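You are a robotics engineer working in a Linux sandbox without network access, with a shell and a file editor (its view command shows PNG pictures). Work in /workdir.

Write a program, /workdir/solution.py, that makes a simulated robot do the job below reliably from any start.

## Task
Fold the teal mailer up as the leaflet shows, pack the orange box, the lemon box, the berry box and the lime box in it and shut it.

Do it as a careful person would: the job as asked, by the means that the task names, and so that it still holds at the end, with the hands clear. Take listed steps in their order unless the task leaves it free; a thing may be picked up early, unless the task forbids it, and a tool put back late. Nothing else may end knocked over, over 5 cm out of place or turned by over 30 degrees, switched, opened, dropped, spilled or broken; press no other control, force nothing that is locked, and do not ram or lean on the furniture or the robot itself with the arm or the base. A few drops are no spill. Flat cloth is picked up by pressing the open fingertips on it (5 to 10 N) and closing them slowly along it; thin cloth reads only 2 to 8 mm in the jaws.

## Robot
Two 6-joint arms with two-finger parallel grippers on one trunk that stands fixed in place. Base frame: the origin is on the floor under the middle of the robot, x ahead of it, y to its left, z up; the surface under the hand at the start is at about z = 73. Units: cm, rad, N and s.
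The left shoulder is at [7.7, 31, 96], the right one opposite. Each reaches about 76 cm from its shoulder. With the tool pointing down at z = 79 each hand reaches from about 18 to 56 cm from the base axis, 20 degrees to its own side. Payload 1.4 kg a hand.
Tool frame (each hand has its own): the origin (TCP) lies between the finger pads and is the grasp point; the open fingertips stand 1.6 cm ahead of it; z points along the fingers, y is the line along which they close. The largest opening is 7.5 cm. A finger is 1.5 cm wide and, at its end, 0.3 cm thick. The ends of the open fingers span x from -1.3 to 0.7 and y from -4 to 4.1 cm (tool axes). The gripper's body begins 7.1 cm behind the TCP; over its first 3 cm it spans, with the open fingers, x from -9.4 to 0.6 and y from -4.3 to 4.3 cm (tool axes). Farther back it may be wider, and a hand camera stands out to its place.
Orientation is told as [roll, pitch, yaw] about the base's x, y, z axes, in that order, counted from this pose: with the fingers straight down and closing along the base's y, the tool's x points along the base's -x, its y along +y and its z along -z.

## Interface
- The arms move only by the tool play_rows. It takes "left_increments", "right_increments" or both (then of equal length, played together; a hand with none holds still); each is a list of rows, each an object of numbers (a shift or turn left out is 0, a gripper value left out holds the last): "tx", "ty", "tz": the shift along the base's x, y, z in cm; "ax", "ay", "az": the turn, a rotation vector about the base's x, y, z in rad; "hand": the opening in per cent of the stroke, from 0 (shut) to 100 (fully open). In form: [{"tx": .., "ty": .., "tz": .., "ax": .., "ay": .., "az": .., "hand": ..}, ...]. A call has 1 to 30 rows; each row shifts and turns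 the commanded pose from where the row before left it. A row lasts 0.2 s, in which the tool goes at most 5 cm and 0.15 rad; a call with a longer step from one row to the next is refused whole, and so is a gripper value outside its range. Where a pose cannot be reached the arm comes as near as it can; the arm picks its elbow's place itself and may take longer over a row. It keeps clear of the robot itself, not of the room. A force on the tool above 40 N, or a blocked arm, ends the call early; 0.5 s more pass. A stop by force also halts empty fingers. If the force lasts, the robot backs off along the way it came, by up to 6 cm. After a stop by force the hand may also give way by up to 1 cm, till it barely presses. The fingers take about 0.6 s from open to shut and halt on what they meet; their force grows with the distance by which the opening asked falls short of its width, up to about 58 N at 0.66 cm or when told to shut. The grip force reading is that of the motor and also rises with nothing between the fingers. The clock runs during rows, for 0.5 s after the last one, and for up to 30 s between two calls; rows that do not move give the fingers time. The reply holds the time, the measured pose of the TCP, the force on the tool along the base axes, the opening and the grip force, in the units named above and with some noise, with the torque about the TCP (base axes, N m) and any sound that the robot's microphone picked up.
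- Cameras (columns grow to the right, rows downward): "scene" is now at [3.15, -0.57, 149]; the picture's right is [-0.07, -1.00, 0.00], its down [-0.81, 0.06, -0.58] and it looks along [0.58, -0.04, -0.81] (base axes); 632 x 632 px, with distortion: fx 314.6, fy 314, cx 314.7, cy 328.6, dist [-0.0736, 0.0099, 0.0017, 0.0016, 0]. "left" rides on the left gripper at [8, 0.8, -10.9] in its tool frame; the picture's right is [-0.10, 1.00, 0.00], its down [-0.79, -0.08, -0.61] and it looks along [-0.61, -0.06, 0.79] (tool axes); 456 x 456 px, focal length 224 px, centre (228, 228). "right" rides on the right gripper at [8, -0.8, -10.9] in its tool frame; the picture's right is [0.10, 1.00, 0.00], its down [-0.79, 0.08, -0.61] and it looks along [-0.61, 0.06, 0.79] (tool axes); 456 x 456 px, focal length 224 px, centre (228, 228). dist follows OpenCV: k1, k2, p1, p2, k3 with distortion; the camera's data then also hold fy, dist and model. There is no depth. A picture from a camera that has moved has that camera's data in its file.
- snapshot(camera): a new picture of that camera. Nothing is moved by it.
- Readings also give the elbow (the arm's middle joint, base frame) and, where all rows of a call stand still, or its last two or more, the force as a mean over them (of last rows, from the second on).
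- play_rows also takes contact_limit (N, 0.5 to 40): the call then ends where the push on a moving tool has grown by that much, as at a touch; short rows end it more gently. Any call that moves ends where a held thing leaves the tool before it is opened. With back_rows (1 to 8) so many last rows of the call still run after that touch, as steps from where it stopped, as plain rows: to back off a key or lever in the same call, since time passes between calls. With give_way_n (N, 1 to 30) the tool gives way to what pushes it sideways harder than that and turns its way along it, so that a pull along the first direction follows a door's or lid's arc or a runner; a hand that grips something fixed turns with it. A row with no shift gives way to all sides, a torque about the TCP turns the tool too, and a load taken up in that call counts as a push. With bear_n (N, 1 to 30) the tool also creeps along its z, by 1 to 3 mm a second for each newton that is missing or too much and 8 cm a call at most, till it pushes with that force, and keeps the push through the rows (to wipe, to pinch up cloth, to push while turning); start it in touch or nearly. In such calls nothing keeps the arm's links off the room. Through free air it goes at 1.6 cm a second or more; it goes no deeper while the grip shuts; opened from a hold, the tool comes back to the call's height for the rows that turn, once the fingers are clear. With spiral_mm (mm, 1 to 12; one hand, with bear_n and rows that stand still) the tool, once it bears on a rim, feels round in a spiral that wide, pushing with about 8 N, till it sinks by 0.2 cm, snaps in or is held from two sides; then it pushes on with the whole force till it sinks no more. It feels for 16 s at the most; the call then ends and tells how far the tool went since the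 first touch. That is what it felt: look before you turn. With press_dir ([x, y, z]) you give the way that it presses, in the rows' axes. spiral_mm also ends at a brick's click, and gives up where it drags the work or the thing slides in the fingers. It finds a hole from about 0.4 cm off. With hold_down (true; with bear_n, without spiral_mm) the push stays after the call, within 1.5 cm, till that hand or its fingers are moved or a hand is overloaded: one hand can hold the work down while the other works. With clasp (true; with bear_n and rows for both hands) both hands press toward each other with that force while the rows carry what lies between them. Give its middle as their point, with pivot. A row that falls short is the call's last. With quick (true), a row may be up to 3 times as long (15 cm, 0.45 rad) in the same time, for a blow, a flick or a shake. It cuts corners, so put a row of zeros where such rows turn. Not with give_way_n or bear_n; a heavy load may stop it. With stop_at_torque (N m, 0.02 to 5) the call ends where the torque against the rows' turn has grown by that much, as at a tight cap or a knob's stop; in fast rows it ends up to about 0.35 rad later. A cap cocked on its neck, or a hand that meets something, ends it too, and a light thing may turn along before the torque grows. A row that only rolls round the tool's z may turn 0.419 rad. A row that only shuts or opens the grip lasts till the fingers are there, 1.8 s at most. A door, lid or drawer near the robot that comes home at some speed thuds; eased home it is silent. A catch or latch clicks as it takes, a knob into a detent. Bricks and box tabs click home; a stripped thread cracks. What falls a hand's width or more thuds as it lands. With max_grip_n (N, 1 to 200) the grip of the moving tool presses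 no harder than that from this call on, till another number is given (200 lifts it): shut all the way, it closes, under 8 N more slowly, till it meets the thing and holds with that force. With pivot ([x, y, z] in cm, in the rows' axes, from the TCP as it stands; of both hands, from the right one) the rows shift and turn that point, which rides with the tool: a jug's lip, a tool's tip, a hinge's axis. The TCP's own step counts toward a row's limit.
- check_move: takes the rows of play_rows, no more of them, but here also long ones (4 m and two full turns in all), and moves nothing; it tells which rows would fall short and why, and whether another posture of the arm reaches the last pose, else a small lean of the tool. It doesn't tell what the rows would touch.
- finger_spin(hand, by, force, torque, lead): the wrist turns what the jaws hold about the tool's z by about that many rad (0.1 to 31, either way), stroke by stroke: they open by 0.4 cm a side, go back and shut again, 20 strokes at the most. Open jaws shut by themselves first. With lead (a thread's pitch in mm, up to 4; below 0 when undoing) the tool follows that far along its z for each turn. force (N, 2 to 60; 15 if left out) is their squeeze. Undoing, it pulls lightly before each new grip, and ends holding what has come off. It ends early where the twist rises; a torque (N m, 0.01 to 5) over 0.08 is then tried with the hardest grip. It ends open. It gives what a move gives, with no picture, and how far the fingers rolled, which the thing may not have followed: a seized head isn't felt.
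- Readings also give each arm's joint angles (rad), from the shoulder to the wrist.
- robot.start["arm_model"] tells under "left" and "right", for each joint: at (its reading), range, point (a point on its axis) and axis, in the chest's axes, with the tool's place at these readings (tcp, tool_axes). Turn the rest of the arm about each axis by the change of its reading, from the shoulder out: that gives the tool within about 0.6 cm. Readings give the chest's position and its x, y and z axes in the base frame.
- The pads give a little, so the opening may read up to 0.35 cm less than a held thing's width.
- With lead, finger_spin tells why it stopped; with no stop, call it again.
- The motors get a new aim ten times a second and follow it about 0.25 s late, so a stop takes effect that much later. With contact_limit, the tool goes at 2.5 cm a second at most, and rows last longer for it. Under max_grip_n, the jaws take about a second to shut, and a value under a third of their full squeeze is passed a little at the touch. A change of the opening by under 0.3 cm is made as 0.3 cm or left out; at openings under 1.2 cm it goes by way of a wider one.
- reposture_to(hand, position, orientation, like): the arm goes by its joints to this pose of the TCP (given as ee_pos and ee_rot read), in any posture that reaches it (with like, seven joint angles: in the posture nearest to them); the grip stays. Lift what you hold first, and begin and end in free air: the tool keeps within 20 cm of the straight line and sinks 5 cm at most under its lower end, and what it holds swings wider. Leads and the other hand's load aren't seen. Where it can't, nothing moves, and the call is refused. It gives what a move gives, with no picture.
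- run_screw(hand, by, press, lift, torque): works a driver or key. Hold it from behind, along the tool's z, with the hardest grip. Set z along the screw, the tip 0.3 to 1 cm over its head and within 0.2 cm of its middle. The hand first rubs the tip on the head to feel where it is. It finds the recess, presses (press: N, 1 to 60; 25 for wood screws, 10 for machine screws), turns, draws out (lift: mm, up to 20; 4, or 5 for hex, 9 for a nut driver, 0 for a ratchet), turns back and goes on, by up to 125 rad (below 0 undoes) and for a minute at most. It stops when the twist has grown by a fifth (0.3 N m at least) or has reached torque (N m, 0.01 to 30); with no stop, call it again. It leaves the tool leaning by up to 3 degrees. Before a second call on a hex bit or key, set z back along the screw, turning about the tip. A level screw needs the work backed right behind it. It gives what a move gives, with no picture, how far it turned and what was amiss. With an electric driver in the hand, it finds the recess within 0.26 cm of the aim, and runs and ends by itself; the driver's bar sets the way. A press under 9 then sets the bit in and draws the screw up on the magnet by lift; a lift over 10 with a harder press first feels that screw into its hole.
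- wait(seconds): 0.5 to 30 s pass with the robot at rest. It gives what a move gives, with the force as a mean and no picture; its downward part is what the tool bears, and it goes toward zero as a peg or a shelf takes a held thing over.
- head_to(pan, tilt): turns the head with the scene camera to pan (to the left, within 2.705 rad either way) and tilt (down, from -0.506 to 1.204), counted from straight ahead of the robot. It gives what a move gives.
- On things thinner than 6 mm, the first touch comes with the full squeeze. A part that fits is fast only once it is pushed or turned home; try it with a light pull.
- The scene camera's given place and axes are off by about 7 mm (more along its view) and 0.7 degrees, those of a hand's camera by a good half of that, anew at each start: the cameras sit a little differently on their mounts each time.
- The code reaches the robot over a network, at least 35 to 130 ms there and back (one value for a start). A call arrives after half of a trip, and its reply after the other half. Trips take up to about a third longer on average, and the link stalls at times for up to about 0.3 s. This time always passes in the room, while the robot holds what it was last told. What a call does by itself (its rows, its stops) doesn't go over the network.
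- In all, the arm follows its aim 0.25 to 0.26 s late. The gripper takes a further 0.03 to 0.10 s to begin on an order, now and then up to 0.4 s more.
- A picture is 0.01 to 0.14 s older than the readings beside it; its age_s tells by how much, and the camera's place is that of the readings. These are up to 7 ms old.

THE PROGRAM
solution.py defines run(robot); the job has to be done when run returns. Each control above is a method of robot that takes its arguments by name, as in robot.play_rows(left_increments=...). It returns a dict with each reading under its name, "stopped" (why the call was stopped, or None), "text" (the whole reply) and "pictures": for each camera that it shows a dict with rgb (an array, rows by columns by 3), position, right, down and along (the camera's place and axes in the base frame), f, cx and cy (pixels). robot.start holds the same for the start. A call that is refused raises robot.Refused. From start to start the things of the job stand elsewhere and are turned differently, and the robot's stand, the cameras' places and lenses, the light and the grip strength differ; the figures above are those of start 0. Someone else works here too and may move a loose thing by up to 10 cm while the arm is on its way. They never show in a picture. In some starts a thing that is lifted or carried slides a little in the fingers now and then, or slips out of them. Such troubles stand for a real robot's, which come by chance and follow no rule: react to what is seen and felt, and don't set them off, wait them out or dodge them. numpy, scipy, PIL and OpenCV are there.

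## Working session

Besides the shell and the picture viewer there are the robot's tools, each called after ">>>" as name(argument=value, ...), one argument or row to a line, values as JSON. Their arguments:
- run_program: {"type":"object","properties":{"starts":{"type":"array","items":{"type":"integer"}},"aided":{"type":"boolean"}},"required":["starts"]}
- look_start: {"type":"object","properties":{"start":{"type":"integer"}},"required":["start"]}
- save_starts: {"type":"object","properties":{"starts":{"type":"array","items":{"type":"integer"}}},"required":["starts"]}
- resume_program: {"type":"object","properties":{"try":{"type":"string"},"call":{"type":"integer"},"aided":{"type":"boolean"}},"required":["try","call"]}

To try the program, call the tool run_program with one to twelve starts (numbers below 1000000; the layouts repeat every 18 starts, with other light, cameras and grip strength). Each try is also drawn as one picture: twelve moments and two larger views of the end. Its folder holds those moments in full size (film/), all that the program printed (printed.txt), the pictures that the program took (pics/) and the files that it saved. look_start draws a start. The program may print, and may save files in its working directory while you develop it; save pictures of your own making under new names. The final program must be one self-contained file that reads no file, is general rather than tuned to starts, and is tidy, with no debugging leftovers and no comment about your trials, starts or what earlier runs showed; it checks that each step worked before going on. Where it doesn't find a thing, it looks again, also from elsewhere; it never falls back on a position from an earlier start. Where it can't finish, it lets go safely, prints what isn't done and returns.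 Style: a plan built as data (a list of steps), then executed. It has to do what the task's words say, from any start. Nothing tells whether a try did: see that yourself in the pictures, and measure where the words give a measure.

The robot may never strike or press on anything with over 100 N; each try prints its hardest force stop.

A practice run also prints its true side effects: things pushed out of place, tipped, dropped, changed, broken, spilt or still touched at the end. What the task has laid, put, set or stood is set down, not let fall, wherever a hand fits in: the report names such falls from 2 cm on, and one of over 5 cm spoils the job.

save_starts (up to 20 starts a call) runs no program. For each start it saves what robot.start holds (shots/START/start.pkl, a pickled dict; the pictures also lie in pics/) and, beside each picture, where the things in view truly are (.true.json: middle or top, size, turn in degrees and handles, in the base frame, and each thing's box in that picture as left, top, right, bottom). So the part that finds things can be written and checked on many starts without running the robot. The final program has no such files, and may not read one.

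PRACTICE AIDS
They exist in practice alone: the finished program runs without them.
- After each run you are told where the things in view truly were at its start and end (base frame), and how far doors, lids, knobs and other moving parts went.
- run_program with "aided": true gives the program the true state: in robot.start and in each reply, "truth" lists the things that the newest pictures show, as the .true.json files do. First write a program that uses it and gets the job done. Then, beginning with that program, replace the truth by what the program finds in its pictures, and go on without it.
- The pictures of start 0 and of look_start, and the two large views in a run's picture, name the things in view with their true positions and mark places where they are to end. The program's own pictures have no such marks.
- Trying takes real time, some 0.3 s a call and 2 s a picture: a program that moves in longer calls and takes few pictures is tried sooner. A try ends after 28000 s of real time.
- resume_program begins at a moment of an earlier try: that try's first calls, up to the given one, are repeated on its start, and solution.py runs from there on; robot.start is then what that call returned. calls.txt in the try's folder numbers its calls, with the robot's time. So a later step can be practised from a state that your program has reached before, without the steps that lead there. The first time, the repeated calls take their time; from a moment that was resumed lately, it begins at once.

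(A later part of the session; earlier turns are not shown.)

```bash
cd /workdir; cat src/d_cal.py src/d_watch.py src/f_pack.py src/g_plan.py
```

```text
FINGERTIPS = np.array([[0.5, -4.03, 1.6], [0.5, 4.03, 1.6]])      # open, tool frame


def fingertip_misses(views):
    """Where the open fingertips show in one hand's pictures, as a function of its camera's mount error."""
    view = copy.copy(views[0])
    bright = np.max([other.smooth.max(2) for other in views], 0)
    position, axes = view.position, view.axes = view.told
    found = []
    for tip in FINGERTIPS:
        column, row = view.project(tip).astype(int)
        patch = cv2.resize(bright[row - 20:row + 40, column - 30:column + 30], None, fx=4, fy=4)
        dark = np.percentile(patch, 3)
        mask = patch < dark + 0.4 * (np.percentile(patch[:120], 50) - dark)
        _, labels, stats, _ = cv2.connectedComponentsWithStats(mask.astype(np.uint8))
        rows, columns = np.nonzero(labels == 1 + stats[1:, cv2.CC_STAT_AREA].argmax())
        top = np.array([columns[rows < rows.min() + 8].mean(), rows.min()])
        found.append((top + 0.5) / 4 - 0.5 + [column - 30, row - 20])

    def misses(mount):
        view.position, view.axes = position + mount[:3], turn(mount[3:]) @ axes
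        return (view.project(FINGERTIPS) - found).ravel()

    return misses


def calibrate(rig, sightings):
    """Fit the arms' and cameras' errors to pictures of the flat blank; gives the blank's last place.

    Each sighting is a list of the blank's rough place and the views of it there.
    """
    arms, views = list(rig.arms.values()), [view for _, *views in sightings for view in views]
    tips = [fingertip_misses([view for view in views if view.camera == arm.side]) for arm in arms]
    per_arm = np.r_[[0.02] * 6, 0.8, 0.5, 0.4, 0.012, 0.012, [0.3] * 3, [0.006] * 3]
    spreads = np.r_[[0.6] * 3, [0.01] * 3, per_arm, per_arm, [3.0, 3.0, 5.0] * len(sightings)]

    def unpack(x):
        rig.errors = x[:40]
        for arm, errors in zip(arms, x[6:40].reshape(2, -1)):
            arm.true, arm.mount = arm.chain.adjusted(errors[:6], errors[6:9], errors[9:11]), errors[11:]
        for view in views:
            rig.place_camera(view)
        return [moved for (mailer, *seen), shift in zip(sightings, x[40:].reshape(-1, 3))
                for moved in [mailer.moved(PLACE, shift)] * len(seen)]

    def fingertips(_):
        return np.concatenate([4 * soften(misses(arm.mount), 1.5) for arm, misses in zip(arms, tips)])

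    reaches = [8, 4, 2.5, 2] if rig.errors.any() else [24, 14, 8, 4, 2.5, 2]
    x, misses = fit_outline(views, unpack, np.r_[rig.errors, np.zeros(len(spreads) - 40)], spreads, reaches, fingertips)
    return unpack(x)[-1], misses


# ---------------------------------------------------------------- keeping track of things

CENTRE = np.array([0.0, 6.0, 0.15])     # middle of the flat blank's upper face
SURVEY = [((0, 0, 17), (-90, 0, 0, 0)), ((10, 0, 12), (30, 20, 0, 0)), ((6, -2, 11), (-120, 0, 25, 180))]
FREE_GRIP = 30


class Watcher:
    """Knows where the mailer, the boxes and the table are, and where the hands wait."""

    def __init__(self, robot):
        self.rig = Rig(robot)
        self.mailer = self.table = self.scene = None
        self.boxes, self.sightings, self.touching = {}, [], set()

    def wait_at(self, poses):
        poses = {side: [pose] for side, pose in poses.items() if self.rig.arms[side].goal.rows_to(pose, 1) > 1
                 or self.rig.arms[side].opening < STROKE - 0.5}
        if poses:
            self.rig.move_both(poses, max_grip_n=FREE_GRIP)

    def rest(self, *sides):
        """Take hands out of the scene camera's view of the table."""
        self.wait_at({side: Pose([27, -41 * SIDES[side], 99], tool_axes(-135 * SIDES[side]), opening=STROKE, pace=None)
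                      for side in sides})

    def lookout(self, side):
        """The pose from which a hand's camera sees the mailer end on."""
        return Stance(self.table.places["upright"], side, -15, 35).at([20, -3, 16], opening=STROKE, pace=None)

    def look_out(self, *sides):
        self.wait_at({side: self.lookout(side) for side in sides})

    def survey(self):
        """Look at the flat blank from all round, and calibrate the arms and cameras on it."""
        rig = self.rig
        rig.take(rig.robot.head_to(pan=0, tilt=1.0))
        self.rest(*SIDES)
        self.scene = rig.look("scene")
        self.mailer, share = find_blank(self.scene)
        if share < 0.5:
            raise Trouble("the flat mailer does not show")
        x, y, _ = self.mailer.place(CENTRE)
        middle, views = Mailer({"x": np.clip(x - 6, 35, 41), "y": np.clip(y, -8, 8), "yaw": -90}), [self.scene]
        for side, arm in rig.arms.items():
            poses = [Stance(middle, side, *stance).at(point, opening=STROKE, pace=None) for point, stance in SURVEY]
            for pose in poses + ([self.lookout(side)] if self.table else []):
                if arm.solve(pose) is not None:
                    rig.move(side, pose)
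                    views.append(rig.look(side))
            self.rest(side)
        self.confirm()
        self.mailer, _ = calibrate(rig, self.sightings + [[self.mailer, *views]])
        self.sightings.append([self.mailer, *views])
        self.boxes = find_boxes(self.scene)
        self.table = self.table or Table(self.scene, self.mailer, self.boxes)

    def confirm(self):
        """Make sure that the mailer still lies where it was last seen."""
        teal = cv2.erode(np.uint8(self.scene.cyan > TEAL), np.ones((3, 3))) & self.scene.cover(self.mailer)
        if (teal & (self.rig.look("scene").yellow > WOOD)).sum() > 0.02 * teal.sum():
            raise Trouble("the mailer has moved")

    def see(self, expected):
        """Find the mailer anew, knowing which creases have been worked on and what they should have come to."""
        self.look_out(*SIDES)
        views = [self.rig.look(camera) for camera in ("scene", *SIDES)]
        self.scene, self.mailer = views[0], fit_mailer(views, self.mailer, expected)


# ---------------------------------------------------------------- packing

PITCH = 37          # of a hand that sets a box into the mailer
CARRY = 2.8         # height at which a box travels over the table


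def area(mailer, us, vs):
    return mailer.place([(us[0], vs[0], 0), (us[1], vs[0], 0), (us[1], vs[1], 0), (us[0], vs[1], 0)])


class Packer(Folder):
    """Moves the boxes: out of the way while the mailer is folded, then into it."""

    def __init__(self, robot):
        super().__init__(robot)
        self.packed, self.carrying = {}, None

    def busy_cells(self):
        """The part of the table that the mailer and the hands working on it still need."""
        first, flat, upright = self.table.places.values()
        mailer, polygons = self.mailer, [area(upright, (-25.5, 25.5), (-5, 6)), area(upright, (-19, 19), (-11, 11))]
        if mailer["right outer"] > 45:
            return self.table.cover([area(mailer, (-15, 15), (-20, 10))], 0)
        if mailer["back"] < 45:
            polygons += [area(place, (-21, 21), (-11, 25)) for place in (first, flat)] + [area(flat, (0, 25.5), (8, 26))]
        way = [mailer]
        while mailer["back"] < 45 and offset(way[-1], first) > 0.1:
            goal = next_stop(way[-1], first)
            steps = [goal["x"] - way[-1]["x"], goal["y"] - way[-1]["y"], goal["yaw"] - way[-1]["yaw"]]
            way += [way[-1].moved(PLACE, np.multiply(steps, share)) for share in (0.25, 0.5, 0.75, 1)]
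        return self.table.cover(polygons, 0) | self.table.cover([o for stop in way for o in stop.outlines().values()], 2)

    def grips(self, box, pitches):
        """The (side, box seen from the camera's end, pitch) by which a hand can take a box, best first."""
        sides = sorted(SIDES, key=lambda side: SIDES[side] * box.bottom[1])
        for pitch, side, half in itertools.product(pitches, sides, (0, 180)):
            turned = Box(box.bottom, box.axes @ about(UP, half))
            pose = box_grip(*turned, pitch)
            if self.rig.arms[side].reaches([pose, pose.shifted(7 * UP)]) and self.table.has_room(pose):
                yield side, turned, pitch

    def in_the_way(self):
        busy = self.busy_cells()
        return [name for name, box in self.boxes.items() if name not in self.packed
                and ((self.table.cover([footprint(box)], 0) & busy).any() or not any(self.grips(box, [PITCH])))]

    def parking(self, name):
        """A grip on a box and a free spot that it can be set down at, from which it can be packed later."""
        box, middle = self.boxes[name], self.table.places["upright"]["y"]
        others = [footprint(other, (1, 2.5)) for key, other in self.boxes.items() if key != name and key not in self.packed]
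        free = self.table.top & ~self.busy_cells() & ~self.table.cover(others, 0)
        spots = [Box(np.array([x, middle + sign * u, TABLE_Z]), about(UP, 180))
                 for x in np.arange(38, 60, 1.0) for u in np.arange(22, 37, 1.0) for sign in (-1, 1)]
        spots = [spot for spot in spots if free[self.table.cover([footprint(spot, (0.5, 0.5))], 0)].all()]
        spots.sort(key=lambda spot: spot.bottom[0] + abs(spot.bottom[1]) - 40 * (spot.bottom[1] * box.bottom[1] > 0))
        grips = list(self.grips(box, (PITCH, 24, 12, 0)))
        for spot in spots:
            if any(self.grips(spot, [PITCH])):
                for (side, taken, pitch), half in itertools.product(grips, (0, 180)):
                    pose = box_grip(spot.bottom, spot.axes @ about(UP, half), pitch)
                    if self.rig.arms[side].reaches([pose, pose.shifted(7 * UP)]) and self.table.has_room(pose):
                        return (side, taken, pitch), Box(spot.bottom, spot.axes @ about(UP, half))
        raise Trouble(f"there is no room for the {name} box")

    def find_boxes(self):
        self.rest(*SIDES)
        self.boxes = find_boxes(self.rig.look("scene"))

    def take(self, name, side, box, pitch):
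        """Look at a box from close by, grip it and lift it."""
        rig = self.rig
        rig.move(side, box_grip(*box, pitch).shifted(7 * UP, opening=STROKE, pace=None))
        view = rig.look(side)
        box, score = fit_lying(view, colour_maps(view), name, box, 1.6)
        if score < BOX_SHOWS:
            raise Trouble(f"the {name} box is not where it was")
        grip = box_grip(*box, pitch)
        rig.move(side, grip.shifted(2.5 * UP, opening=5.6))
        rig.settle(side)
        rig.move(side, grip.shifted(0, pace=1.0))
        rig.settle(side)
        rig.move(side, *[grip.shifted(0, opening=0)] * 6, max_grip_n=15)
        if abs(rig.arms[side].opening - BOX[1] + 0.1) > 0.4:
            raise Trouble(f"the {name} box is not in the jaws")
        self.carrying = side
        rig.move(side, grip.shifted(CARRY * UP), holding=True)

    def release(self, side, pose, opening, *way):
        self.rig.move(side, *[pose.shifted(0, opening=opening)] * 3, *way)
        self.carrying = None

    def park(self, name):
        (side, box, pitch), spot = self.parking(name)
        self.take(name, side, box, pitch)
        arm, put = self.rig.arms[side], box_grip(*spot, pitch)
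        first, last = arm.goal, put.shifted(CARRY * UP)
        self.rig.move(side, *level_way(arm, first, last), holding=True)
        self.rig.settle(side)
        self.rig.move(side, put.shifted(0, -UP, pace=0.6), holding=True)
        self.release(side, put, 5, put.shifted(7 * UP))

    def clear(self):
        """Park one of the boxes that are in the way."""
        self.park(self.in_the_way()[0])

    def berth(self):
        """For the next box: its place along the mailer, the place where it comes down, its tilt and its drop."""
        taken = sorted(self.packed.values())
        if len(taken) < 2:
            sign = 1 if taken and taken[0] < 0 else -1
            return 5.35 * sign, 4.6 * sign, 13 * sign, 0
        low, high = max(zip(taken, taken[1:]), key=lambda pair: pair[1] - pair[0])
        if len(taken) == 2:
            return low + BOX[1] + 0.05, low + BOX[1] + 1.2, 0, 1.0
        return (low + high) / 2, (low + high) / 2, 0, 1.0

    def pack(self, name):
        rig, mailer = self.rig, self.mailer
        side, box, pitch = next(self.grips(self.boxes[name], [PITCH]))
        self.take(name, side, box, pitch)
        u, entry, tilt, drop = self.berth()
        axes = mailer.axes @ about([0, 1, 0], -tilt) @ about(UP, -90)
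        edge = np.sign(tilt) * BOX[1] / 2

        def over(u, v, height, pace=2.0):
            return box_grip(mailer.place([u - edge, v + 0.3, CARD + height]) + edge * axes[:, 1], axes, pitch).shifted(0, pace=pace)

        arm, sign = rig.arms[side], SIDES[side]
        rig.move(side, *level_way(arm, arm.goal, over(19 * sign, -1.5, CARRY)), over(14 * sign, -1.5, 6.2),
                 over(entry, -1, 6.2, 3), holding=True)
        rig.look(side)
        rig.move(side, over(entry, 0, 5.5), over(entry, 0, 2.3), holding=True)
        rig.settle(side)
        rig.move(side, over(entry, 0, 1, 0.5), over(u, 0, 1, 0.4), holding=True)
        rig.settle(side)
        rig.move(side, over(u, 0, drop, 0.4), holding=True)
        self.release(side, over(u, 0, drop), 3.7, over(u - tilt / 28, 0, drop + 2.5, 1), over(u - tilt / 28, -2, drop + 7))
        self.packed[name] = u
        rig.look(side)


def offset(mailer, place):
    """How far a mailer is from a place, counting three degrees as a centimetre."""
    return max(abs(mailer["x"] - place["x"]), abs(mailer["y"] - place["y"]), abs(wrap(mailer["yaw"] - place["yaw"])) / 3)


def level_way(arm, first, last):
    """Poses between two at about one height, turning the way round that the arm's joints allow."""
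    start, end = arm.wanted, arm.reach(last)
    poses = [arm.pose_at(start + share * (end - start)) for share in np.linspace(0, 1, 7)[1:]]
    for pose, share in zip(poses, np.linspace(0, 1, 7)[1:]):
        heading = [np.degrees(np.arctan2(p.axes[1, 1], p.axes[0, 1])) for p in (first, pose, last)]
        ends = [Pose(p.tip, about(UP, heading[1] - yaw) @ p.axes) for p, yaw in ((first, heading[0]), (last, heading[2]))]
        level = ends[0].toward(ends[1], share)
        pose.tip, pose.axes, pose.pace = level.tip, level.axes, 3.0
    return poses


# ---------------------------------------------------------------- the plan

class Job(Packer):
    def let_go(self):
        """Set down what is carried, open the jaws and take the hands away."""
        for side in sorted(SIDES, key=lambda side: side != self.carrying):
            arm = self.rig.arms[side]
            arm.forget_aim()
            pose = arm.pose
            opening = min(arm.opening + 1.5, STROKE) if arm.opening > 0.05 else 0
            if pose.tip[2] < TABLE_Z + 15 or side in self.touching:
                self.rig.move(side, *[pose.shifted(0, opening=opening)] * 3, pose.shifted(0.5 * UP).backed(8))
        self.touching.clear()
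        self.carrying = None

    def look_again(self, expected):
        if expected is not None:
            self.see(expected)

    def look_at_all(self, expected):
        self.find_boxes()


Step = namedtuple("Step", "title action done expected needs tries", defaults=({}, (), 3))


def within(limits):
    """A test that creases stand between angles."""
    return lambda job: all(low <= job.mailer[name] <= high for name, (low, high) in limits.items())


def survey(count):
    return Step("survey the table", (Job.survey,), lambda job: len(job.sightings) >= count, None)


def slide(place, slack=1.2):
    return Step("slide the mailer to its place", (Job.slide, place),
                lambda job: offset(job.mailer, job.table.places[place]) < slack, {}, (CLEAR,), 14)


def fold(title, action, limits, expected, needs=(), tries=3):
    return Step(title, action, within(limits), expected, needs, tries)


CLEAR = Step("move the boxes aside", (Job.clear,), lambda job: not job.in_the_way(), "boxes", (), 8)
WALLS = fold("set the walls upright", (Job.right_walls,), {"front": (WALL_STANDS, 100), "back": (WALL_STANDS, 100)},
             {"front": 86, "back": 84})


def ears(side):
    names = [f"{side} {wall} ear" for wall in ("front", "back")]
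    return fold(f"fold the {side} ears in", (Job.crease_ears, side), {name: (EAR_STANDS, 120) for name in names},
                {name: 88 for name in names} | {"front": 85, "back": 85}, (slide("upright", 2),))


def side_wall(side):
    inner, rim, outer = (f"{side} {part}" for part in ("inner", "rim", "outer"))
    lift = Step(f"lift the {side} side's edge", (Job.lift_edge, [side], inner, (13.5 * SIDES[side], -0.3), 90 - 90 * SIDES[side], 5.08, 32, 39),
                lambda job: job.mailer[inner] + job.mailer[rim] + 2 * job.mailer[outer] > 11, {inner: 8, rim: 8}, (), 8)
    return Step(f"roll the {side} side over and latch it", (Job.latch_side, side),
                lambda job: job.mailer[outer] > 85 and job.mailer[rim] + job.mailer[inner] > 170,
                {outer: 90, rim: 90, inner: 90}, (slide("upright", 2), WALLS, lift))


PLAN = [
    survey(1),
    slide("first"),
    survey(2),
    CLEAR,
    fold("lift the front wall's edge", (Job.lift_edge, ["right"], "front", (3, -HALF_V), -90, 5.0),
         {"front": (13, 100)}, {"front": 18}, (slide("first", 2),), 8),
    fold("lift the right wing's edge", (Job.lift_edge, ["right", "left"], "right wing", (LID_U, 15.8), 0, 4.12),
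         {"right wing": (11, 100)}, {"right wing": 18}, (slide("flat", 2),), 8),
    fold("raise the back wall", (Job.raise_back,), {"back": (52, 100)}, {"back": 85, "lid": 0, "right wing": 18}),
    fold("crease the back wall", (Job.crease_back,), {"back": (80, 100)}, {"back": 85, "lid": 0}),
    slide("upright"),
    fold("crease the front wall", (Job.crease_front,), {"front": (78, 100)}, {"front": 85}, (slide("upright", 2),)),
    ears("right"),
    ears("left"),
    fold("flatten the right wing", (Job.flatten_wing,), {"right wing": (-30, 11)}, {"right wing": 3, "back": 84}, (slide("upright", 2),)),
    side_wall("right"),
    side_wall("left"),
    *(Step(f"pack the {name} box", (Job.pack, name), lambda job, name=name: name in job.packed, "all",
           (slide("upright", 2), CLEAR)) for name in BOXES),
    fold("crease the wings", (Job.crease_wings,), {f"{side} wing": (50, 100) for side in SIDES},
         {"left wing": 61, "right wing": 61, "lid": 0}, (slide("upright"),)),
    fold("crease the tuck flap", (Job.crease_tuck,), {"tuck": (42, 100)}, {"tuck": 52, "lid": -5}, (slide("upright"),)),
    fold("lower the lid", (Job.lower_lid,), {"lid": (40, 95)}, {"lid": 50, "left wing": 88, "right wing": 88}, (slide("upright"),)),
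    fold("lead the tuck flap in", (Job.tuck_in,), {"lid": (62, 95), "tuck": (85, 115)}, {"lid": 66, "tuck": 103}),
    fold("press the lid shut", (Job.press_lid,), {"lid": (87, 95)}, {"lid": 91, "tuck": 88}),
]


def carry_out(job, step):
    """Do a step, and what it needs, until it is seen to be done."""
    for attempt in itertools.count():
        if step.done(job):
            return
        if attempt == step.tries:
            raise Trouble(f"could not {step.title}")
        for need in step.needs:
            carry_out(job, need)
        action, *arguments = step.action
        more = {}
        try:
            more = action(job, *arguments) or {}
        except (Trouble, job.rig.robot.Refused) as trouble:
            print(f"{step.title}: {trouble}")
            job.let_go()
        if step.expected == "all" or isinstance(step.expected, dict):
            job.see(step.expected | more if isinstance(step.expected, dict) else {})
        if step.expected in ("all", "boxes"):
            job.find_boxes()


def run(robot):
    job = Job(robot)
    for number, step in enumerate(PLAN):
        try:
            carry_out(job, step)
        except (Trouble, robot.Refused) as trouble:
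            print(f"Stopped: {trouble}. Not done: {'; '.join(step.title for step in PLAN[number:])}.")
            break
    job.rest(*SIDES)
```

```bash
cd /workdir; cat src/b_vision.py src/b_wstate.py src/b_xboxes.py
```

```text
# ---------------------------------------------------------------- pictures

class View:
    """A picture, with its camera's place and the colour measures that the searches use."""

    def __init__(self, camera, picture):
        self.camera, self.joints, self.rgb = camera, None, picture["rgb"]
        self.position = np.array(picture["position"], float)
        axes = np.array([picture["right"], picture["down"], picture["along"]], float).T
        self.axes = Rotation.from_matrix(axes).as_matrix()
        self.told = (self.position, self.axes)
        self.focal = np.array([picture["f"], picture.get("fy", picture["f"])], float)
        self.centre = np.array([picture["cx"], picture["cy"]], float)
        self.dist = np.array(picture.get("dist", np.zeros(5)), float)
        self.smooth = cv2.GaussianBlur(self.rgb.astype(np.float32), (0, 0), 0.7)
        red, green, blue = np.moveaxis(self.smooth + 4, 2, 0)
        self.cyan = np.minimum(np.log(green / red), np.log(blue / red))
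        self.yellow = np.minimum(np.log(green / blue), np.log(red / blue))
        self.contrast = blue - red

    def ride_on(self, arm):
        """Keep the camera's place in the tool's frame, with the angles that the joints had."""
        tcp, tool = arm.chain.pose(arm.joints)
        self.told = ((self.position - tcp) @ tool, tool.T @ self.axes)
        self.joints = arm.joints - BACKLASH * arm.lead / FRICTION

    def project(self, points):
        local = (np.asarray(points, float) - self.position) @ self.axes
        depth = np.maximum(local[..., 2], 1e-3)
        x, y = np.clip(local[..., 0] / depth, -1.5, 1.5), np.clip(local[..., 1] / depth, -1.5, 1.5)
        k1, k2, p1, p2, k3 = self.dist
        r2 = x * x + y * y
        gain = 1 + r2 * (k1 + r2 * (k2 + r2 * k3))
        bent = np.stack([x * gain + 2 * p1 * x * y + p2 * (r2 + 2 * x * x),
                         y * gain + p1 * (r2 + 2 * y * y) + 2 * p2 * x * y], -1)
        return bent * self.focal + self.centre

    def sample(self, image, pixels, outside=0.0):
        return map_coordinates(image, [pixels[..., 1], pixels[..., 0]], order=1, cval=outside)

    def from_above(self, image, xs, ys, z):
        """The image as it would look on the level plane z, rows along xs and columns along ys."""
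        grid = np.stack(np.broadcast_arrays(xs[:, None], ys[None, :], z), -1)
        pixels = self.project(grid).astype(np.float32)
        return cv2.remap(image, pixels[..., 0], pixels[..., 1], cv2.INTER_LINEAR)

    def cover(self, mailer):
        """The pixels that a mailer would take up."""
        mask = np.zeros(self.cyan.shape, np.uint8)
        for outline in mailer.outlines().values():
            if ((outline - self.position) @ self.axes[:, 2]).min() > 1:
                cv2.fillPoly(mask, [np.round(self.project(outline) * 16).astype(np.int32)], 1, shift=4)
        return mask


TEAL, WOOD = 0.33, 0.28         # least cyan of the mailer, least yellow of the table


def find_blank(view):
    """The flat blank's rough place in a scene picture, and the share of it that shows as teal."""
    cell, reach = 0.5, 26
    xs, ys = np.arange(-10, 95, cell), np.arange(-60, 60, cell)
    teal = view.from_above((view.cyan > TEAL).astype(np.float32), xs, ys, TABLE_Z)
    wood = view.from_above((view.yellow > WOOD).astype(np.float32), xs, ys, TABLE_Z)
    size = int(2 * reach / cell) + 1
    best = (-np.inf, None)
    for yaw in range(-180, 180, 4):
        shape = np.zeros((size, size), np.uint8)
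        for outline in Mailer({"x": reach, "y": reach, "yaw": yaw}).outlines().values():
            cv2.fillPoly(shape, [np.round(outline[:, 1::-1] / cell).astype(np.int32)], 1)
        rim = cv2.dilate(shape, np.ones((9, 9))) - shape
        score = (cv2.matchTemplate(teal - wood, shape.astype(np.float32), cv2.TM_CCORR)
                 - cv2.matchTemplate(teal, rim.astype(np.float32), cv2.TM_CCORR)) / shape.sum()
        i, j = np.unravel_index(score.argmax(), score.shape)
        if score[i, j] > best[0]:
            best = (score[i, j], Mailer({"x": xs[i] + reach, "y": ys[j] + reach, "yaw": float(yaw)}))
    return best[1], best[0]


def _edge_points(spacing=0.45):
    """For each panel, points along its outline and the outward direction there."""
    result = {}
    for name, (_, _, _, outline) in PANELS.items():
        points, outward = [], []
        for a, b in zip(outline, np.roll(outline, -1, 0)):
            length = np.linalg.norm(b - a)
            if length > 0.9:
                for t in np.linspace(0.35 / length, 1 - 0.35 / length, int(length / spacing)):
                    points.append(a + t * (b - a))
                    outward.append(np.cross(b - a, UP) / length)
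        result[name] = (np.array(points), np.array(outward))
    return result


EDGES = _edge_points()


class Edges:
    """Points of the mailer's outline, each matched to a place in one picture."""

    def __init__(self, view, mailer, reach):
        self.view = view
        frames, cover = mailer.frames(), view.cover(mailer)
        self.matches = {}
        steps = np.arange(-reach - 2.5, reach + 2.6, 0.5)
        for name, (flat, outward) in EDGES.items():
            rot, shift = frames[name]
            points = flat @ rot.T + shift
            pixels = view.project(points)
            along = view.project(points + 0.05 * np.cross(UP, outward) @ rot.T) - pixels
            normal = unit(along[:, ::-1] * [1, -1] + 1e-9)
            normal *= np.sign(((view.project(points + 0.05 * outward @ rot.T) - pixels) * normal).sum(1))[:, None]
            face = np.sign(((view.project(points + 0.05 * rot[:, 2]) - pixels) * normal).sum(1))
            flat = flat + face[:, None] * UP * CARD / 2
            pixels = view.project(flat @ rot.T + shift)
            free = sum(view.sample(cover, pixels + k * normal, 1) for k in (2.5, 4.0)) == 0
            line = pixels[:, None] + steps[:, None] * normal[:, None]
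            cyan, yellow, contrast = (view.sample(image, line) for image in (view.cyan, view.yellow, view.contrast))
            drop = contrast[:, 4:-6] - contrast[:, 6:-4]
            peak = (drop >= contrast[:, 3:-7] - contrast[:, 5:-5]) & (drop > contrast[:, 5:-5] - contrast[:, 7:-3])
            found = peak & (cyan[:, :-10] > TEAL) & (yellow[:, 10:] > WOOD) & (drop > 0.2 * (contrast[:, :-10] - contrast[:, 10:]))
            pick = np.where(found, np.abs(steps[5:-5]), np.inf).argmin(1)
            keep = free & found.any(1) & ((points - view.position) @ view.axes[:, 2] > 3)
            if keep.any():
                window = np.take_along_axis(contrast, pick[:, None] + np.arange(1, 10), 1)
                weight = np.maximum(-np.diff(window, axis=1), 0) ** 2 + 1e-9
                offset = steps[pick + 5] + weight @ np.arange(-1.75, 1.8, 0.5) / weight.sum(1)
                self.matches[name] = (flat[keep], (pixels + offset[:, None] * normal)[keep], normal[keep])

    def misses(self, frames):
        """Distances (px) of the matched places from the outline."""
        if not self.matches:
            return np.zeros(0)
        points = np.vstack([flat @ frames[name][0].T + frames[name][1] for name, (flat, _, _) in self.matches.items()])
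        pixels, normals = (np.vstack([match[k] for match in self.matches.values()]) for k in (1, 2))
        return ((self.view.project(points) - pixels) * normals).sum(1)


def soften(misses, scale):
    """Residuals whose squares sum to a Cauchy loss."""
    return np.sign(misses) * np.sqrt(np.log1p((misses / scale) ** 2))


def fit_outline(views, unpack, x, spreads, reaches, extra=lambda x: []):
    """Fit parameters x (about zero, with these spreads) to the mailer's outline in the pictures.

    unpack(x) places the views' cameras and returns the mailer for each view. Gives x and each view's misses.
    """
    def misses(x):
        mailers = unpack(x)
        frames = {id(mailer): mailer.frames() for mailer in set(mailers)}
        return [e.misses(frames[id(mailer)]) for e, mailer in zip(edges, mailers)]

    def residuals(x):
        return np.concatenate([0.6 * soften(miss, max(0.6, reach / 5)) for miss in misses(x)] + [x / spreads, extra(x)])

    for reach in reaches:
        edges = [Edges(view, mailer, reach) for view, mailer in zip(views, unpack(x))]
        x = least_squares(residuals, x, x_scale=spreads, max_nfev=6).x
    return x, misses(x)


# ---------------------------------------------------------------- the mailer's state from pictures

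def _borders(spacing=0.7):
    """Points along all cut edges and creases: panel's number, flat place, direction, and whether on the panel's crease."""
    def on_crease(point, name):
        _, hinge, axis, outline = PANELS[name]
        return np.linalg.norm(np.cross(point - hinge, axis)) < 0.01 and cv2.pointPolygonTest(
            np.float32(outline[:, :2]), tuple(point[:2]), True) > -0.02

    rows = []
    for number, (name, (parent, _, _, outline)) in enumerate(PANELS.items()):
        for a, b in zip(outline, np.roll(outline, -1, 0)):
            count = int(np.linalg.norm(b - a) / spacing + 0.3)
            for point in a + np.outer((np.arange(count) + 0.5) / max(count, 1), b - a):
                if not any(on_crease(point, child) for child in PANELS if PANELS[child][0] == name):
                    rows.append((number, point, (b - a) / count, bool(parent) and on_crease(point, name)))
    return map(np.array, zip(*rows))


def _panel_map(cell=0.05):
    """The number of the panel at each place of the flat blank."""
    numbers = np.full((int(50 / cell),) * 2, -1, np.int16)
    for number, (*_, outline) in enumerate(PANELS.values()):
        cv2.fillPoly(numbers, [np.round((outline[:, 1::-1] + 25) / cell).astype(np.int32)], number)
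    return lambda places: numbers[tuple(np.clip((np.moveaxis(places, -1, 0) + 25) / cell + 0.5, 0, len(numbers) - 1).astype(int))]


OWNER, BORDER, ALONG, IS_CREASE = _borders()
PANEL_AT = _panel_map()
CORNERS = np.vstack([outline for *_, outline in PANELS.values()])
CORNER_OWNER = np.repeat(np.arange(len(PANELS)), [len(outline) for *_, outline in PANELS.values()])
CORNER_SPLITS = np.flatnonzero(np.diff(CORNER_OWNER)) + 1


def crowding(pixels, normals, lengths, weights):
    """For each piece of border, how many pieces lie on the same line of the picture there."""
    shown = np.flatnonzero(weights)
    pairs = shown[cKDTree(pixels[shown]).query_pairs(6, output_type="ndarray")]
    own, other = np.vstack([pairs, pairs[:, ::-1]]).T
    (dx, dy), (nx, ny) = (pixels[other] - pixels[own]).T, normals[own].T
    shared = np.clip((lengths[own] + lengths[other]) / 2 - np.abs(dx * ny - dy * nx), 0, np.minimum(lengths[own], lengths[other]))
    close = np.clip(1.3 - np.abs(dx * nx + dy * ny) / 2.2, 0, 1) * (normals[own] * normals[other]).sum(1) ** 2
    return 1 + np.bincount(own, weights[other] * close * shared, len(pixels)) / lengths


class Evidence:
    """What one picture tells about the mailer: where it is teal, and where the teal ends or changes its shade."""

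    def __init__(self, view):
        self.view = view
        core, near = np.uint8(view.cyan > TEAL), np.ones((5, 5))
        low, high = cv2.erode(view.contrast, near), cv2.dilate(view.contrast, near)
        teal = np.where(cv2.erode(core, near), 1, cv2.dilate(core, near) * (view.contrast - low) / (high - low + 1e-3))
        light = view.smooth.max(2)
        hand = (light < 0.5 * np.median(light[view.yellow > WOOD])) & (view.cyan < 0.15)
        known = 1 - cv2.dilate(cv2.morphologyEx(np.float32(hand), cv2.MORPH_OPEN, near), near)
        self.area = np.float32(known * (2 * teal - 1))
        inside = cv2.erode(np.float32(core), np.ones((3, 3)))
        shade = np.log(cv2.GaussianBlur(view.smooth[..., 1:].mean(2), (0, 0), 0.6) + 4)
        slopes = [gain * cv2.Sobel(image, cv2.CV_32F, *axis, ksize=1) / 2
                  for image, gain in ((cv2.GaussianBlur(np.float32(teal), (0, 0), 0.7), 2.5 * known), (shade, 20 * inside)) for axis in ((1, 0), (0, 1))]
        self.slopes, self.known = np.dstack(slopes), known

    def score(self, corners, points, along, weights, rots, shifts, flat, nudge):
        view, mask = self.view, np.zeros(self.area.shape, np.uint8)
        for outline in np.split(np.round((view.project(corners) + nudge) * 16).astype(np.int32), CORNER_SPLITS):
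            cv2.fillPoly(mask, [outline], 1, shift=4)
        eye = np.einsum("kij,ki->kj", rots, view.position - shifts)[:, None]
        crossing = (flat[..., 2] * eye[..., 2] < 0) & (np.abs(flat[..., 2]) > 0.1)
        panel, index = np.nonzero(crossing)
        near, far = flat[crossing], eye[panel, 0]
        hits = near[:, :2] + (near[:, 2] / (near[:, 2] - far[:, 2]))[:, None] * (far - near)[:, :2]
        weights = weights.copy()
        weights[index[PANEL_AT(hits) == panel]] = 0
        pixels = view.project(points)
        across = (view.project(points + along) - pixels)[:, ::-1] * [1, -1]
        length = np.linalg.norm(across, axis=1) + 1e-6
        place = np.float32(pixels + nudge)[None]
        slopes, known = (cv2.remap(image, place, None, cv2.INTER_LINEAR)[0] for image in (self.slopes, self.known))
        steep = np.abs((slopes.reshape(-1, 2, 2) * across[:, None]).sum(2)).max(1) / length
        area = cv2.mean(self.area, mask)[0] * cv2.countNonZero(mask)
        weights /= crowding(pixels, across / length[:, None], length, weights)
        return 0.3 * area + (weights * length * (steep / (0.6 + steep) * 1.6 - 0.35 * known)).sum()


def likeness(evidence, mailer, nudges):
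    """How well the pictures, each shifted by some pixels, show a mailer in this state."""
    rots, shifts = map(np.array, zip(*mailer.frames().values()))
    points = np.einsum("nij,nj->ni", rots[OWNER], BORDER) + shifts[OWNER]
    along = np.einsum("nij,nj->ni", rots[OWNER], ALONG)
    corners = np.einsum("nij,nj->ni", rots[CORNER_OWNER], CORNERS) + shifts[CORNER_OWNER]
    bends = np.abs([mailer.values.get(name, 0) for name in PANELS])
    weights = np.where(IS_CREASE, np.clip(bends[OWNER] / 30 - 0.5, 0, 1), 1.0)
    flat = (points - shifts[:, None]) @ rots
    sunk = np.maximum(TABLE_Z - corners[:, 2], 0).sum()
    return sum(e.score(corners, points, along, weights, rots, shifts, flat, nudge) for e, nudge in zip(evidence, nudges)) - 20 * sunk


def climb(score, x, lines):
    """Move x to the best of each line's offsets in turn; gives x and its score."""
    best = score(x)
    for offsets in lines:
        scores = [score(x + offset) for offset in offsets]
        if max(scores) > best:
            x, best = x + offsets[np.argmax(scores)], max(scores)
    return x, best


def fit_mailer(views, before, expected):
    """The mailer's state in the pictures; the values named in `expected` have been worked on and may be anything."""
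    evidence, guess = [Evidence(view) for view in views], before.but(expected)
    keys = [*PLACE, *list(PANELS)[1:]]
    axis = dict(zip(keys + [0, 1, 2, 3], np.eye(len(keys) + 4)))
    spreads = np.array([10, 10, 30] + [12 if key in expected else 5 for key in keys[3:]] + [1.5] * 4)

    def score(x):
        nudges = [np.zeros(2), *x[-4:].reshape(2, 2)]
        return likeness(evidence, guess.moved(keys, x), nudges) - 3 * np.log1p((x / spreads) ** 2).sum() - (x[-4:] ** 2).sum()

    def lines(directions, step, count):
        return [np.outer(step * np.r_[-count:0, 1:count + 1], direction) for direction in directions]

    places = [0.15 * axis["x"], 0.15 * axis["y"], 0.6 * axis["yaw"]]
    creases = {key: axis[key] + axis.get(key.replace("inner", "rim"), 0) * key.endswith("inner") for key in keys[3:] if "rim" not in key}
    creases = {key: direction / (2.5 if key in ("back", "lid") or "inner" in key else 1) for key, direction in creases.items()}
    counter = [axis[a] - axis[b] for a, b in (("back", "lid"), ("lid", "tuck"), ("left outer", "left rim"), ("right outer", "right rim"))]
    worked = [direction for key, direction in creases.items() if key in expected]
    starts = [np.zeros(len(axis)), np.array([before[key] - guess[key] for key in keys] + [0] * 4)][:1 + bool(expected)]
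    rough = lines(places, 10, 7) + lines(places, 3, 3) + lines(worked, 6, 20) + lines(places, 1.5, 2) + lines(worked, 2.5, 3)
    x, _ = max((climb(score, x, rough) for x in starts), key=lambda fit: fit[1])
    fine = [*places, *(0.4 * axis[k] for k in range(4))]
    for step, count in ((4, 6), (2, 2), (0.8, 2)):
        x, _ = climb(score, x, lines(fine, step / 3, 2) + lines([*creases.values(), *counter], step, count))
    return guess.moved(keys, climb(score, x, lines(fine, 0.15, 2))[0])


# ---------------------------------------------------------------- the boxes and the table

BOX = np.array([8.2, 3.15, 1.8])
LABEL = np.array([7.3, 2.4])
BOXES = ("orange", "lemon", "berry", "lime")
COLOURS = {"wood": (0, 0), "white": (-0.12, 0.46), "teal": (-0.7, 0.45),       # log of red and blue to green, less the wood's
           "orange": (0.42, -0.5), "lemon": (0.03, -0.7), "berry": (0.42, 0.7), "lime": (-0.42, -0.35)}

Box = namedtuple("Box", "bottom axes")          # middle of the underside; x along its length


def colour_maps(view):
    """For each known colour, how likely each pixel is to show it."""
    logs = np.log(view.smooth + 4)
    chroma = logs[..., ::2] - logs[..., 1:2]
    chroma -= np.median(chroma[(view.yellow > WOOD) & (view.smooth.max(2) < 250)], 0)
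    distances = np.array([((chroma - np.float32(colour)) ** 2).sum(2) for colour in COLOURS.values()])
    weights = np.exp((distances.min(0) - distances) / 0.06)
    return dict(zip(COLOURS, weights / weights.sum(0)))


def rectangle(size, z, count=12):
    """Points along a level rectangle's border."""
    t = np.linspace(-0.5, 0.5, count)
    ends = np.full(count, 0.5)
    points = np.vstack([np.c_[t, ends], np.c_[t, -ends], np.c_[ends, t][1::2], np.c_[-ends, t][1::2]])
    return np.c_[points * size, np.full(len(points), z)]


def box_score(view, maps, name, box, blur):
    """How well a picture shows the box's label and colour at this place: about 1 for a clear view."""
    def share(colour, points):
        return view.sample(maps[colour], view.project(points @ box.axes.T + box.bottom)).mean()

    eye = (view.position - box.bottom) @ box.axes
    label = share("white", rectangle(LABEL - blur, BOX[2])) - share("white", rectangle(LABEL + blur, BOX[2]))
    walls = np.vstack([rectangle(BOX[:2], z) for z in (0.3, 0.9, 1.5)])
    facing = ((np.abs(walls[:, :2]) > BOX[:2] / 2 - 0.01) & (np.sign(walls[:, :2]) * eye[:2] > BOX[:2] / 2)).any(1)
    painted = np.vstack([walls[facing], rectangle((LABEL + BOX[:2]) / 2, BOX[2])])
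    return (label + share(name, painted) - share(name, rectangle(BOX[:2] + 3.5, BOX[2] / 2))) / 1.5


def fit_box(view, maps, name, placed, spans):
    """The best of the boxes placed(x) for parameters x within their spans, and its score."""
    x, pixel = np.zeros(len(spans)), np.linalg.norm(placed(np.zeros(len(spans))).bottom - view.position) / view.focal[0]
    for zoom in (1, 0.5, 0.2, 0.08):
        for k, span in enumerate(spans):
            tries = x + np.outer(np.linspace(-zoom, zoom, 9), span * np.eye(len(spans))[k])
            scores = [box_score(view, maps, name, placed(t), max(0.8 * zoom, 2 * pixel, 0.25)) for t in tries]
            x = tries[np.argmax(scores)]
    return placed(x), max(scores)


def fit_lying(view, maps, name, box, reach):
    return fit_box(view, maps, name, lambda x: Box(box.bottom + box.axes @ [x[1], x[0], 0], about(UP, x[2]) @ box.axes),
                   [reach, reach, 10])


def find_boxes(view):
    """The boxes that a picture shows lying on the table."""
    maps, cell = colour_maps(view), 0.35
    xs, ys = np.arange(15, 85, cell), np.arange(-62, 62, cell)
    flat = {colour: view.from_above(maps[colour], xs, ys, TABLE_Z + BOX[2]) for colour in ("white", *BOXES)}
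    grid = np.stack(np.meshgrid(*[np.arange(-20, 21) * cell] * 2, indexing="ij"), -1)
    best = {name: (0.0, None) for name in BOXES}
    for yaw in range(0, 180, 10):
        beyond = (np.abs(grid @ about(UP, yaw)[:2, :2]) - LABEL / 2).max(2)
        inside, rim, around = (np.float32(zone / zone.sum()) for zone in (
            beyond < -0.1, (beyond > 0) & (beyond < 0.9), (beyond > 1.8) & (beyond < 2.8)))
        label = np.maximum(cv2.filter2D(flat["white"], -1, inside - rim), 0.05)
        for name in BOXES:
            score = label * cv2.filter2D(flat[name], -1, rim - around)
            i, j = np.unravel_index(score.argmax(), score.shape)
            if score[i, j] > best[name][0]:
                best[name] = (score[i, j], Box(np.array([xs[i], ys[j], TABLE_Z]), about(UP, yaw)))
    fits = {name: fit_lying(view, maps, name, box, 0.6) for name, (_, box) in best.items() if box}
    return {name: box for name, (box, score) in fits.items() if score > BOX_SHOWS}


BOX_SHOWS = 0.3


class Table:
    """A map of the free table top round the blank, and the places chosen on it to work at."""

    CELL = 0.5
    XS, YS = np.arange(10, 90, CELL), np.arange(-60, 60, CELL)

    def __init__(self, view, mailer, boxes):
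        wood = view.from_above(np.float32(view.yellow > WOOD), self.XS, self.YS, TABLE_Z) > 0.5
        light = view.from_above(view.smooth[..., 1], self.XS, self.YS, TABLE_Z)
        seam = cv2.morphologyEx(light, cv2.MORPH_CLOSE, np.ones((1, 7))) > 1.3 * light
        seam = cv2.morphologyEx(np.uint8(seam), cv2.MORPH_OPEN, np.ones((9, 1)))
        things = self.cover([*mailer.outlines().values(), *map(footprint, boxes.values())], 1.5)
        top = cv2.morphologyEx(np.uint8(wood & (seam == 0) | things), cv2.MORPH_OPEN, np.ones((3, 3)))
        _, parts = cv2.connectedComponents(top, connectivity=4)
        self.top = parts == np.bincount(parts[things]).argmax()
        bare = self.top & ~things
        front = np.percentile(self.XS[bare[:, np.abs(self.YS) < 25].argmax(0)], 25)
        band = (self.XS > front + 3) & (self.XS < front + 30)
        left = np.median(self.YS[::-1][self.top[band, ::-1].argmax(1)])
        self.top &= (self.XS[:, None] >= front) & (self.YS <= left)
        y = np.clip(left - 37, -5, 2)
        ahead = self.top[self.XS > front + 15][:, np.abs(self.YS - y) < 9]
        back = front + 15 + self.CELL * np.percentile(ahead.argmin(0), 20)
        first = np.clip(min(back - 25.5, max(35.5, front + 12.5)), 31, 43)
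        self.edges = (front, back, left)
        self.places = {name: Mailer({"x": x, "y": y, "yaw": -90.0})
                       for name, x in (("first", first), ("flat", min(first, 35.5)), ("upright", 41.5))}

    def has_room(self, pose):
        """Whether a hand in this pose keeps away from the things at the table's ends."""
        return all(-41 < (pose.tip + pose.axes @ part)[1] < self.edges[2] + 12 for part in ([9, 0, -13], [-9, 0, -10], [-4, 0, -20]))

    def cover(self, polygons, margin):
        """The cells within a margin of these polygons."""
        mask = np.zeros((len(self.XS), len(self.YS)), np.uint8)
        for polygon in polygons:
            cells = (np.asarray(polygon)[:, :2] - [self.XS[0], self.YS[0]]) / self.CELL
            cv2.fillPoly(mask, [np.round(cells[:, ::-1]).astype(np.int32)], 1)
        return cv2.distanceTransform(1 - mask, cv2.DIST_L2, 3) * self.CELL <= margin


def footprint(box, margin=(0, 0)):
    corners = np.array([[1, 1, 0], [1, -1, 0], [-1, -1, 0], [-1, 1, 0]]) * np.r_[BOX[:2] / 2 + margin, 0]
    return corners @ box.axes.T + box.bottom
```

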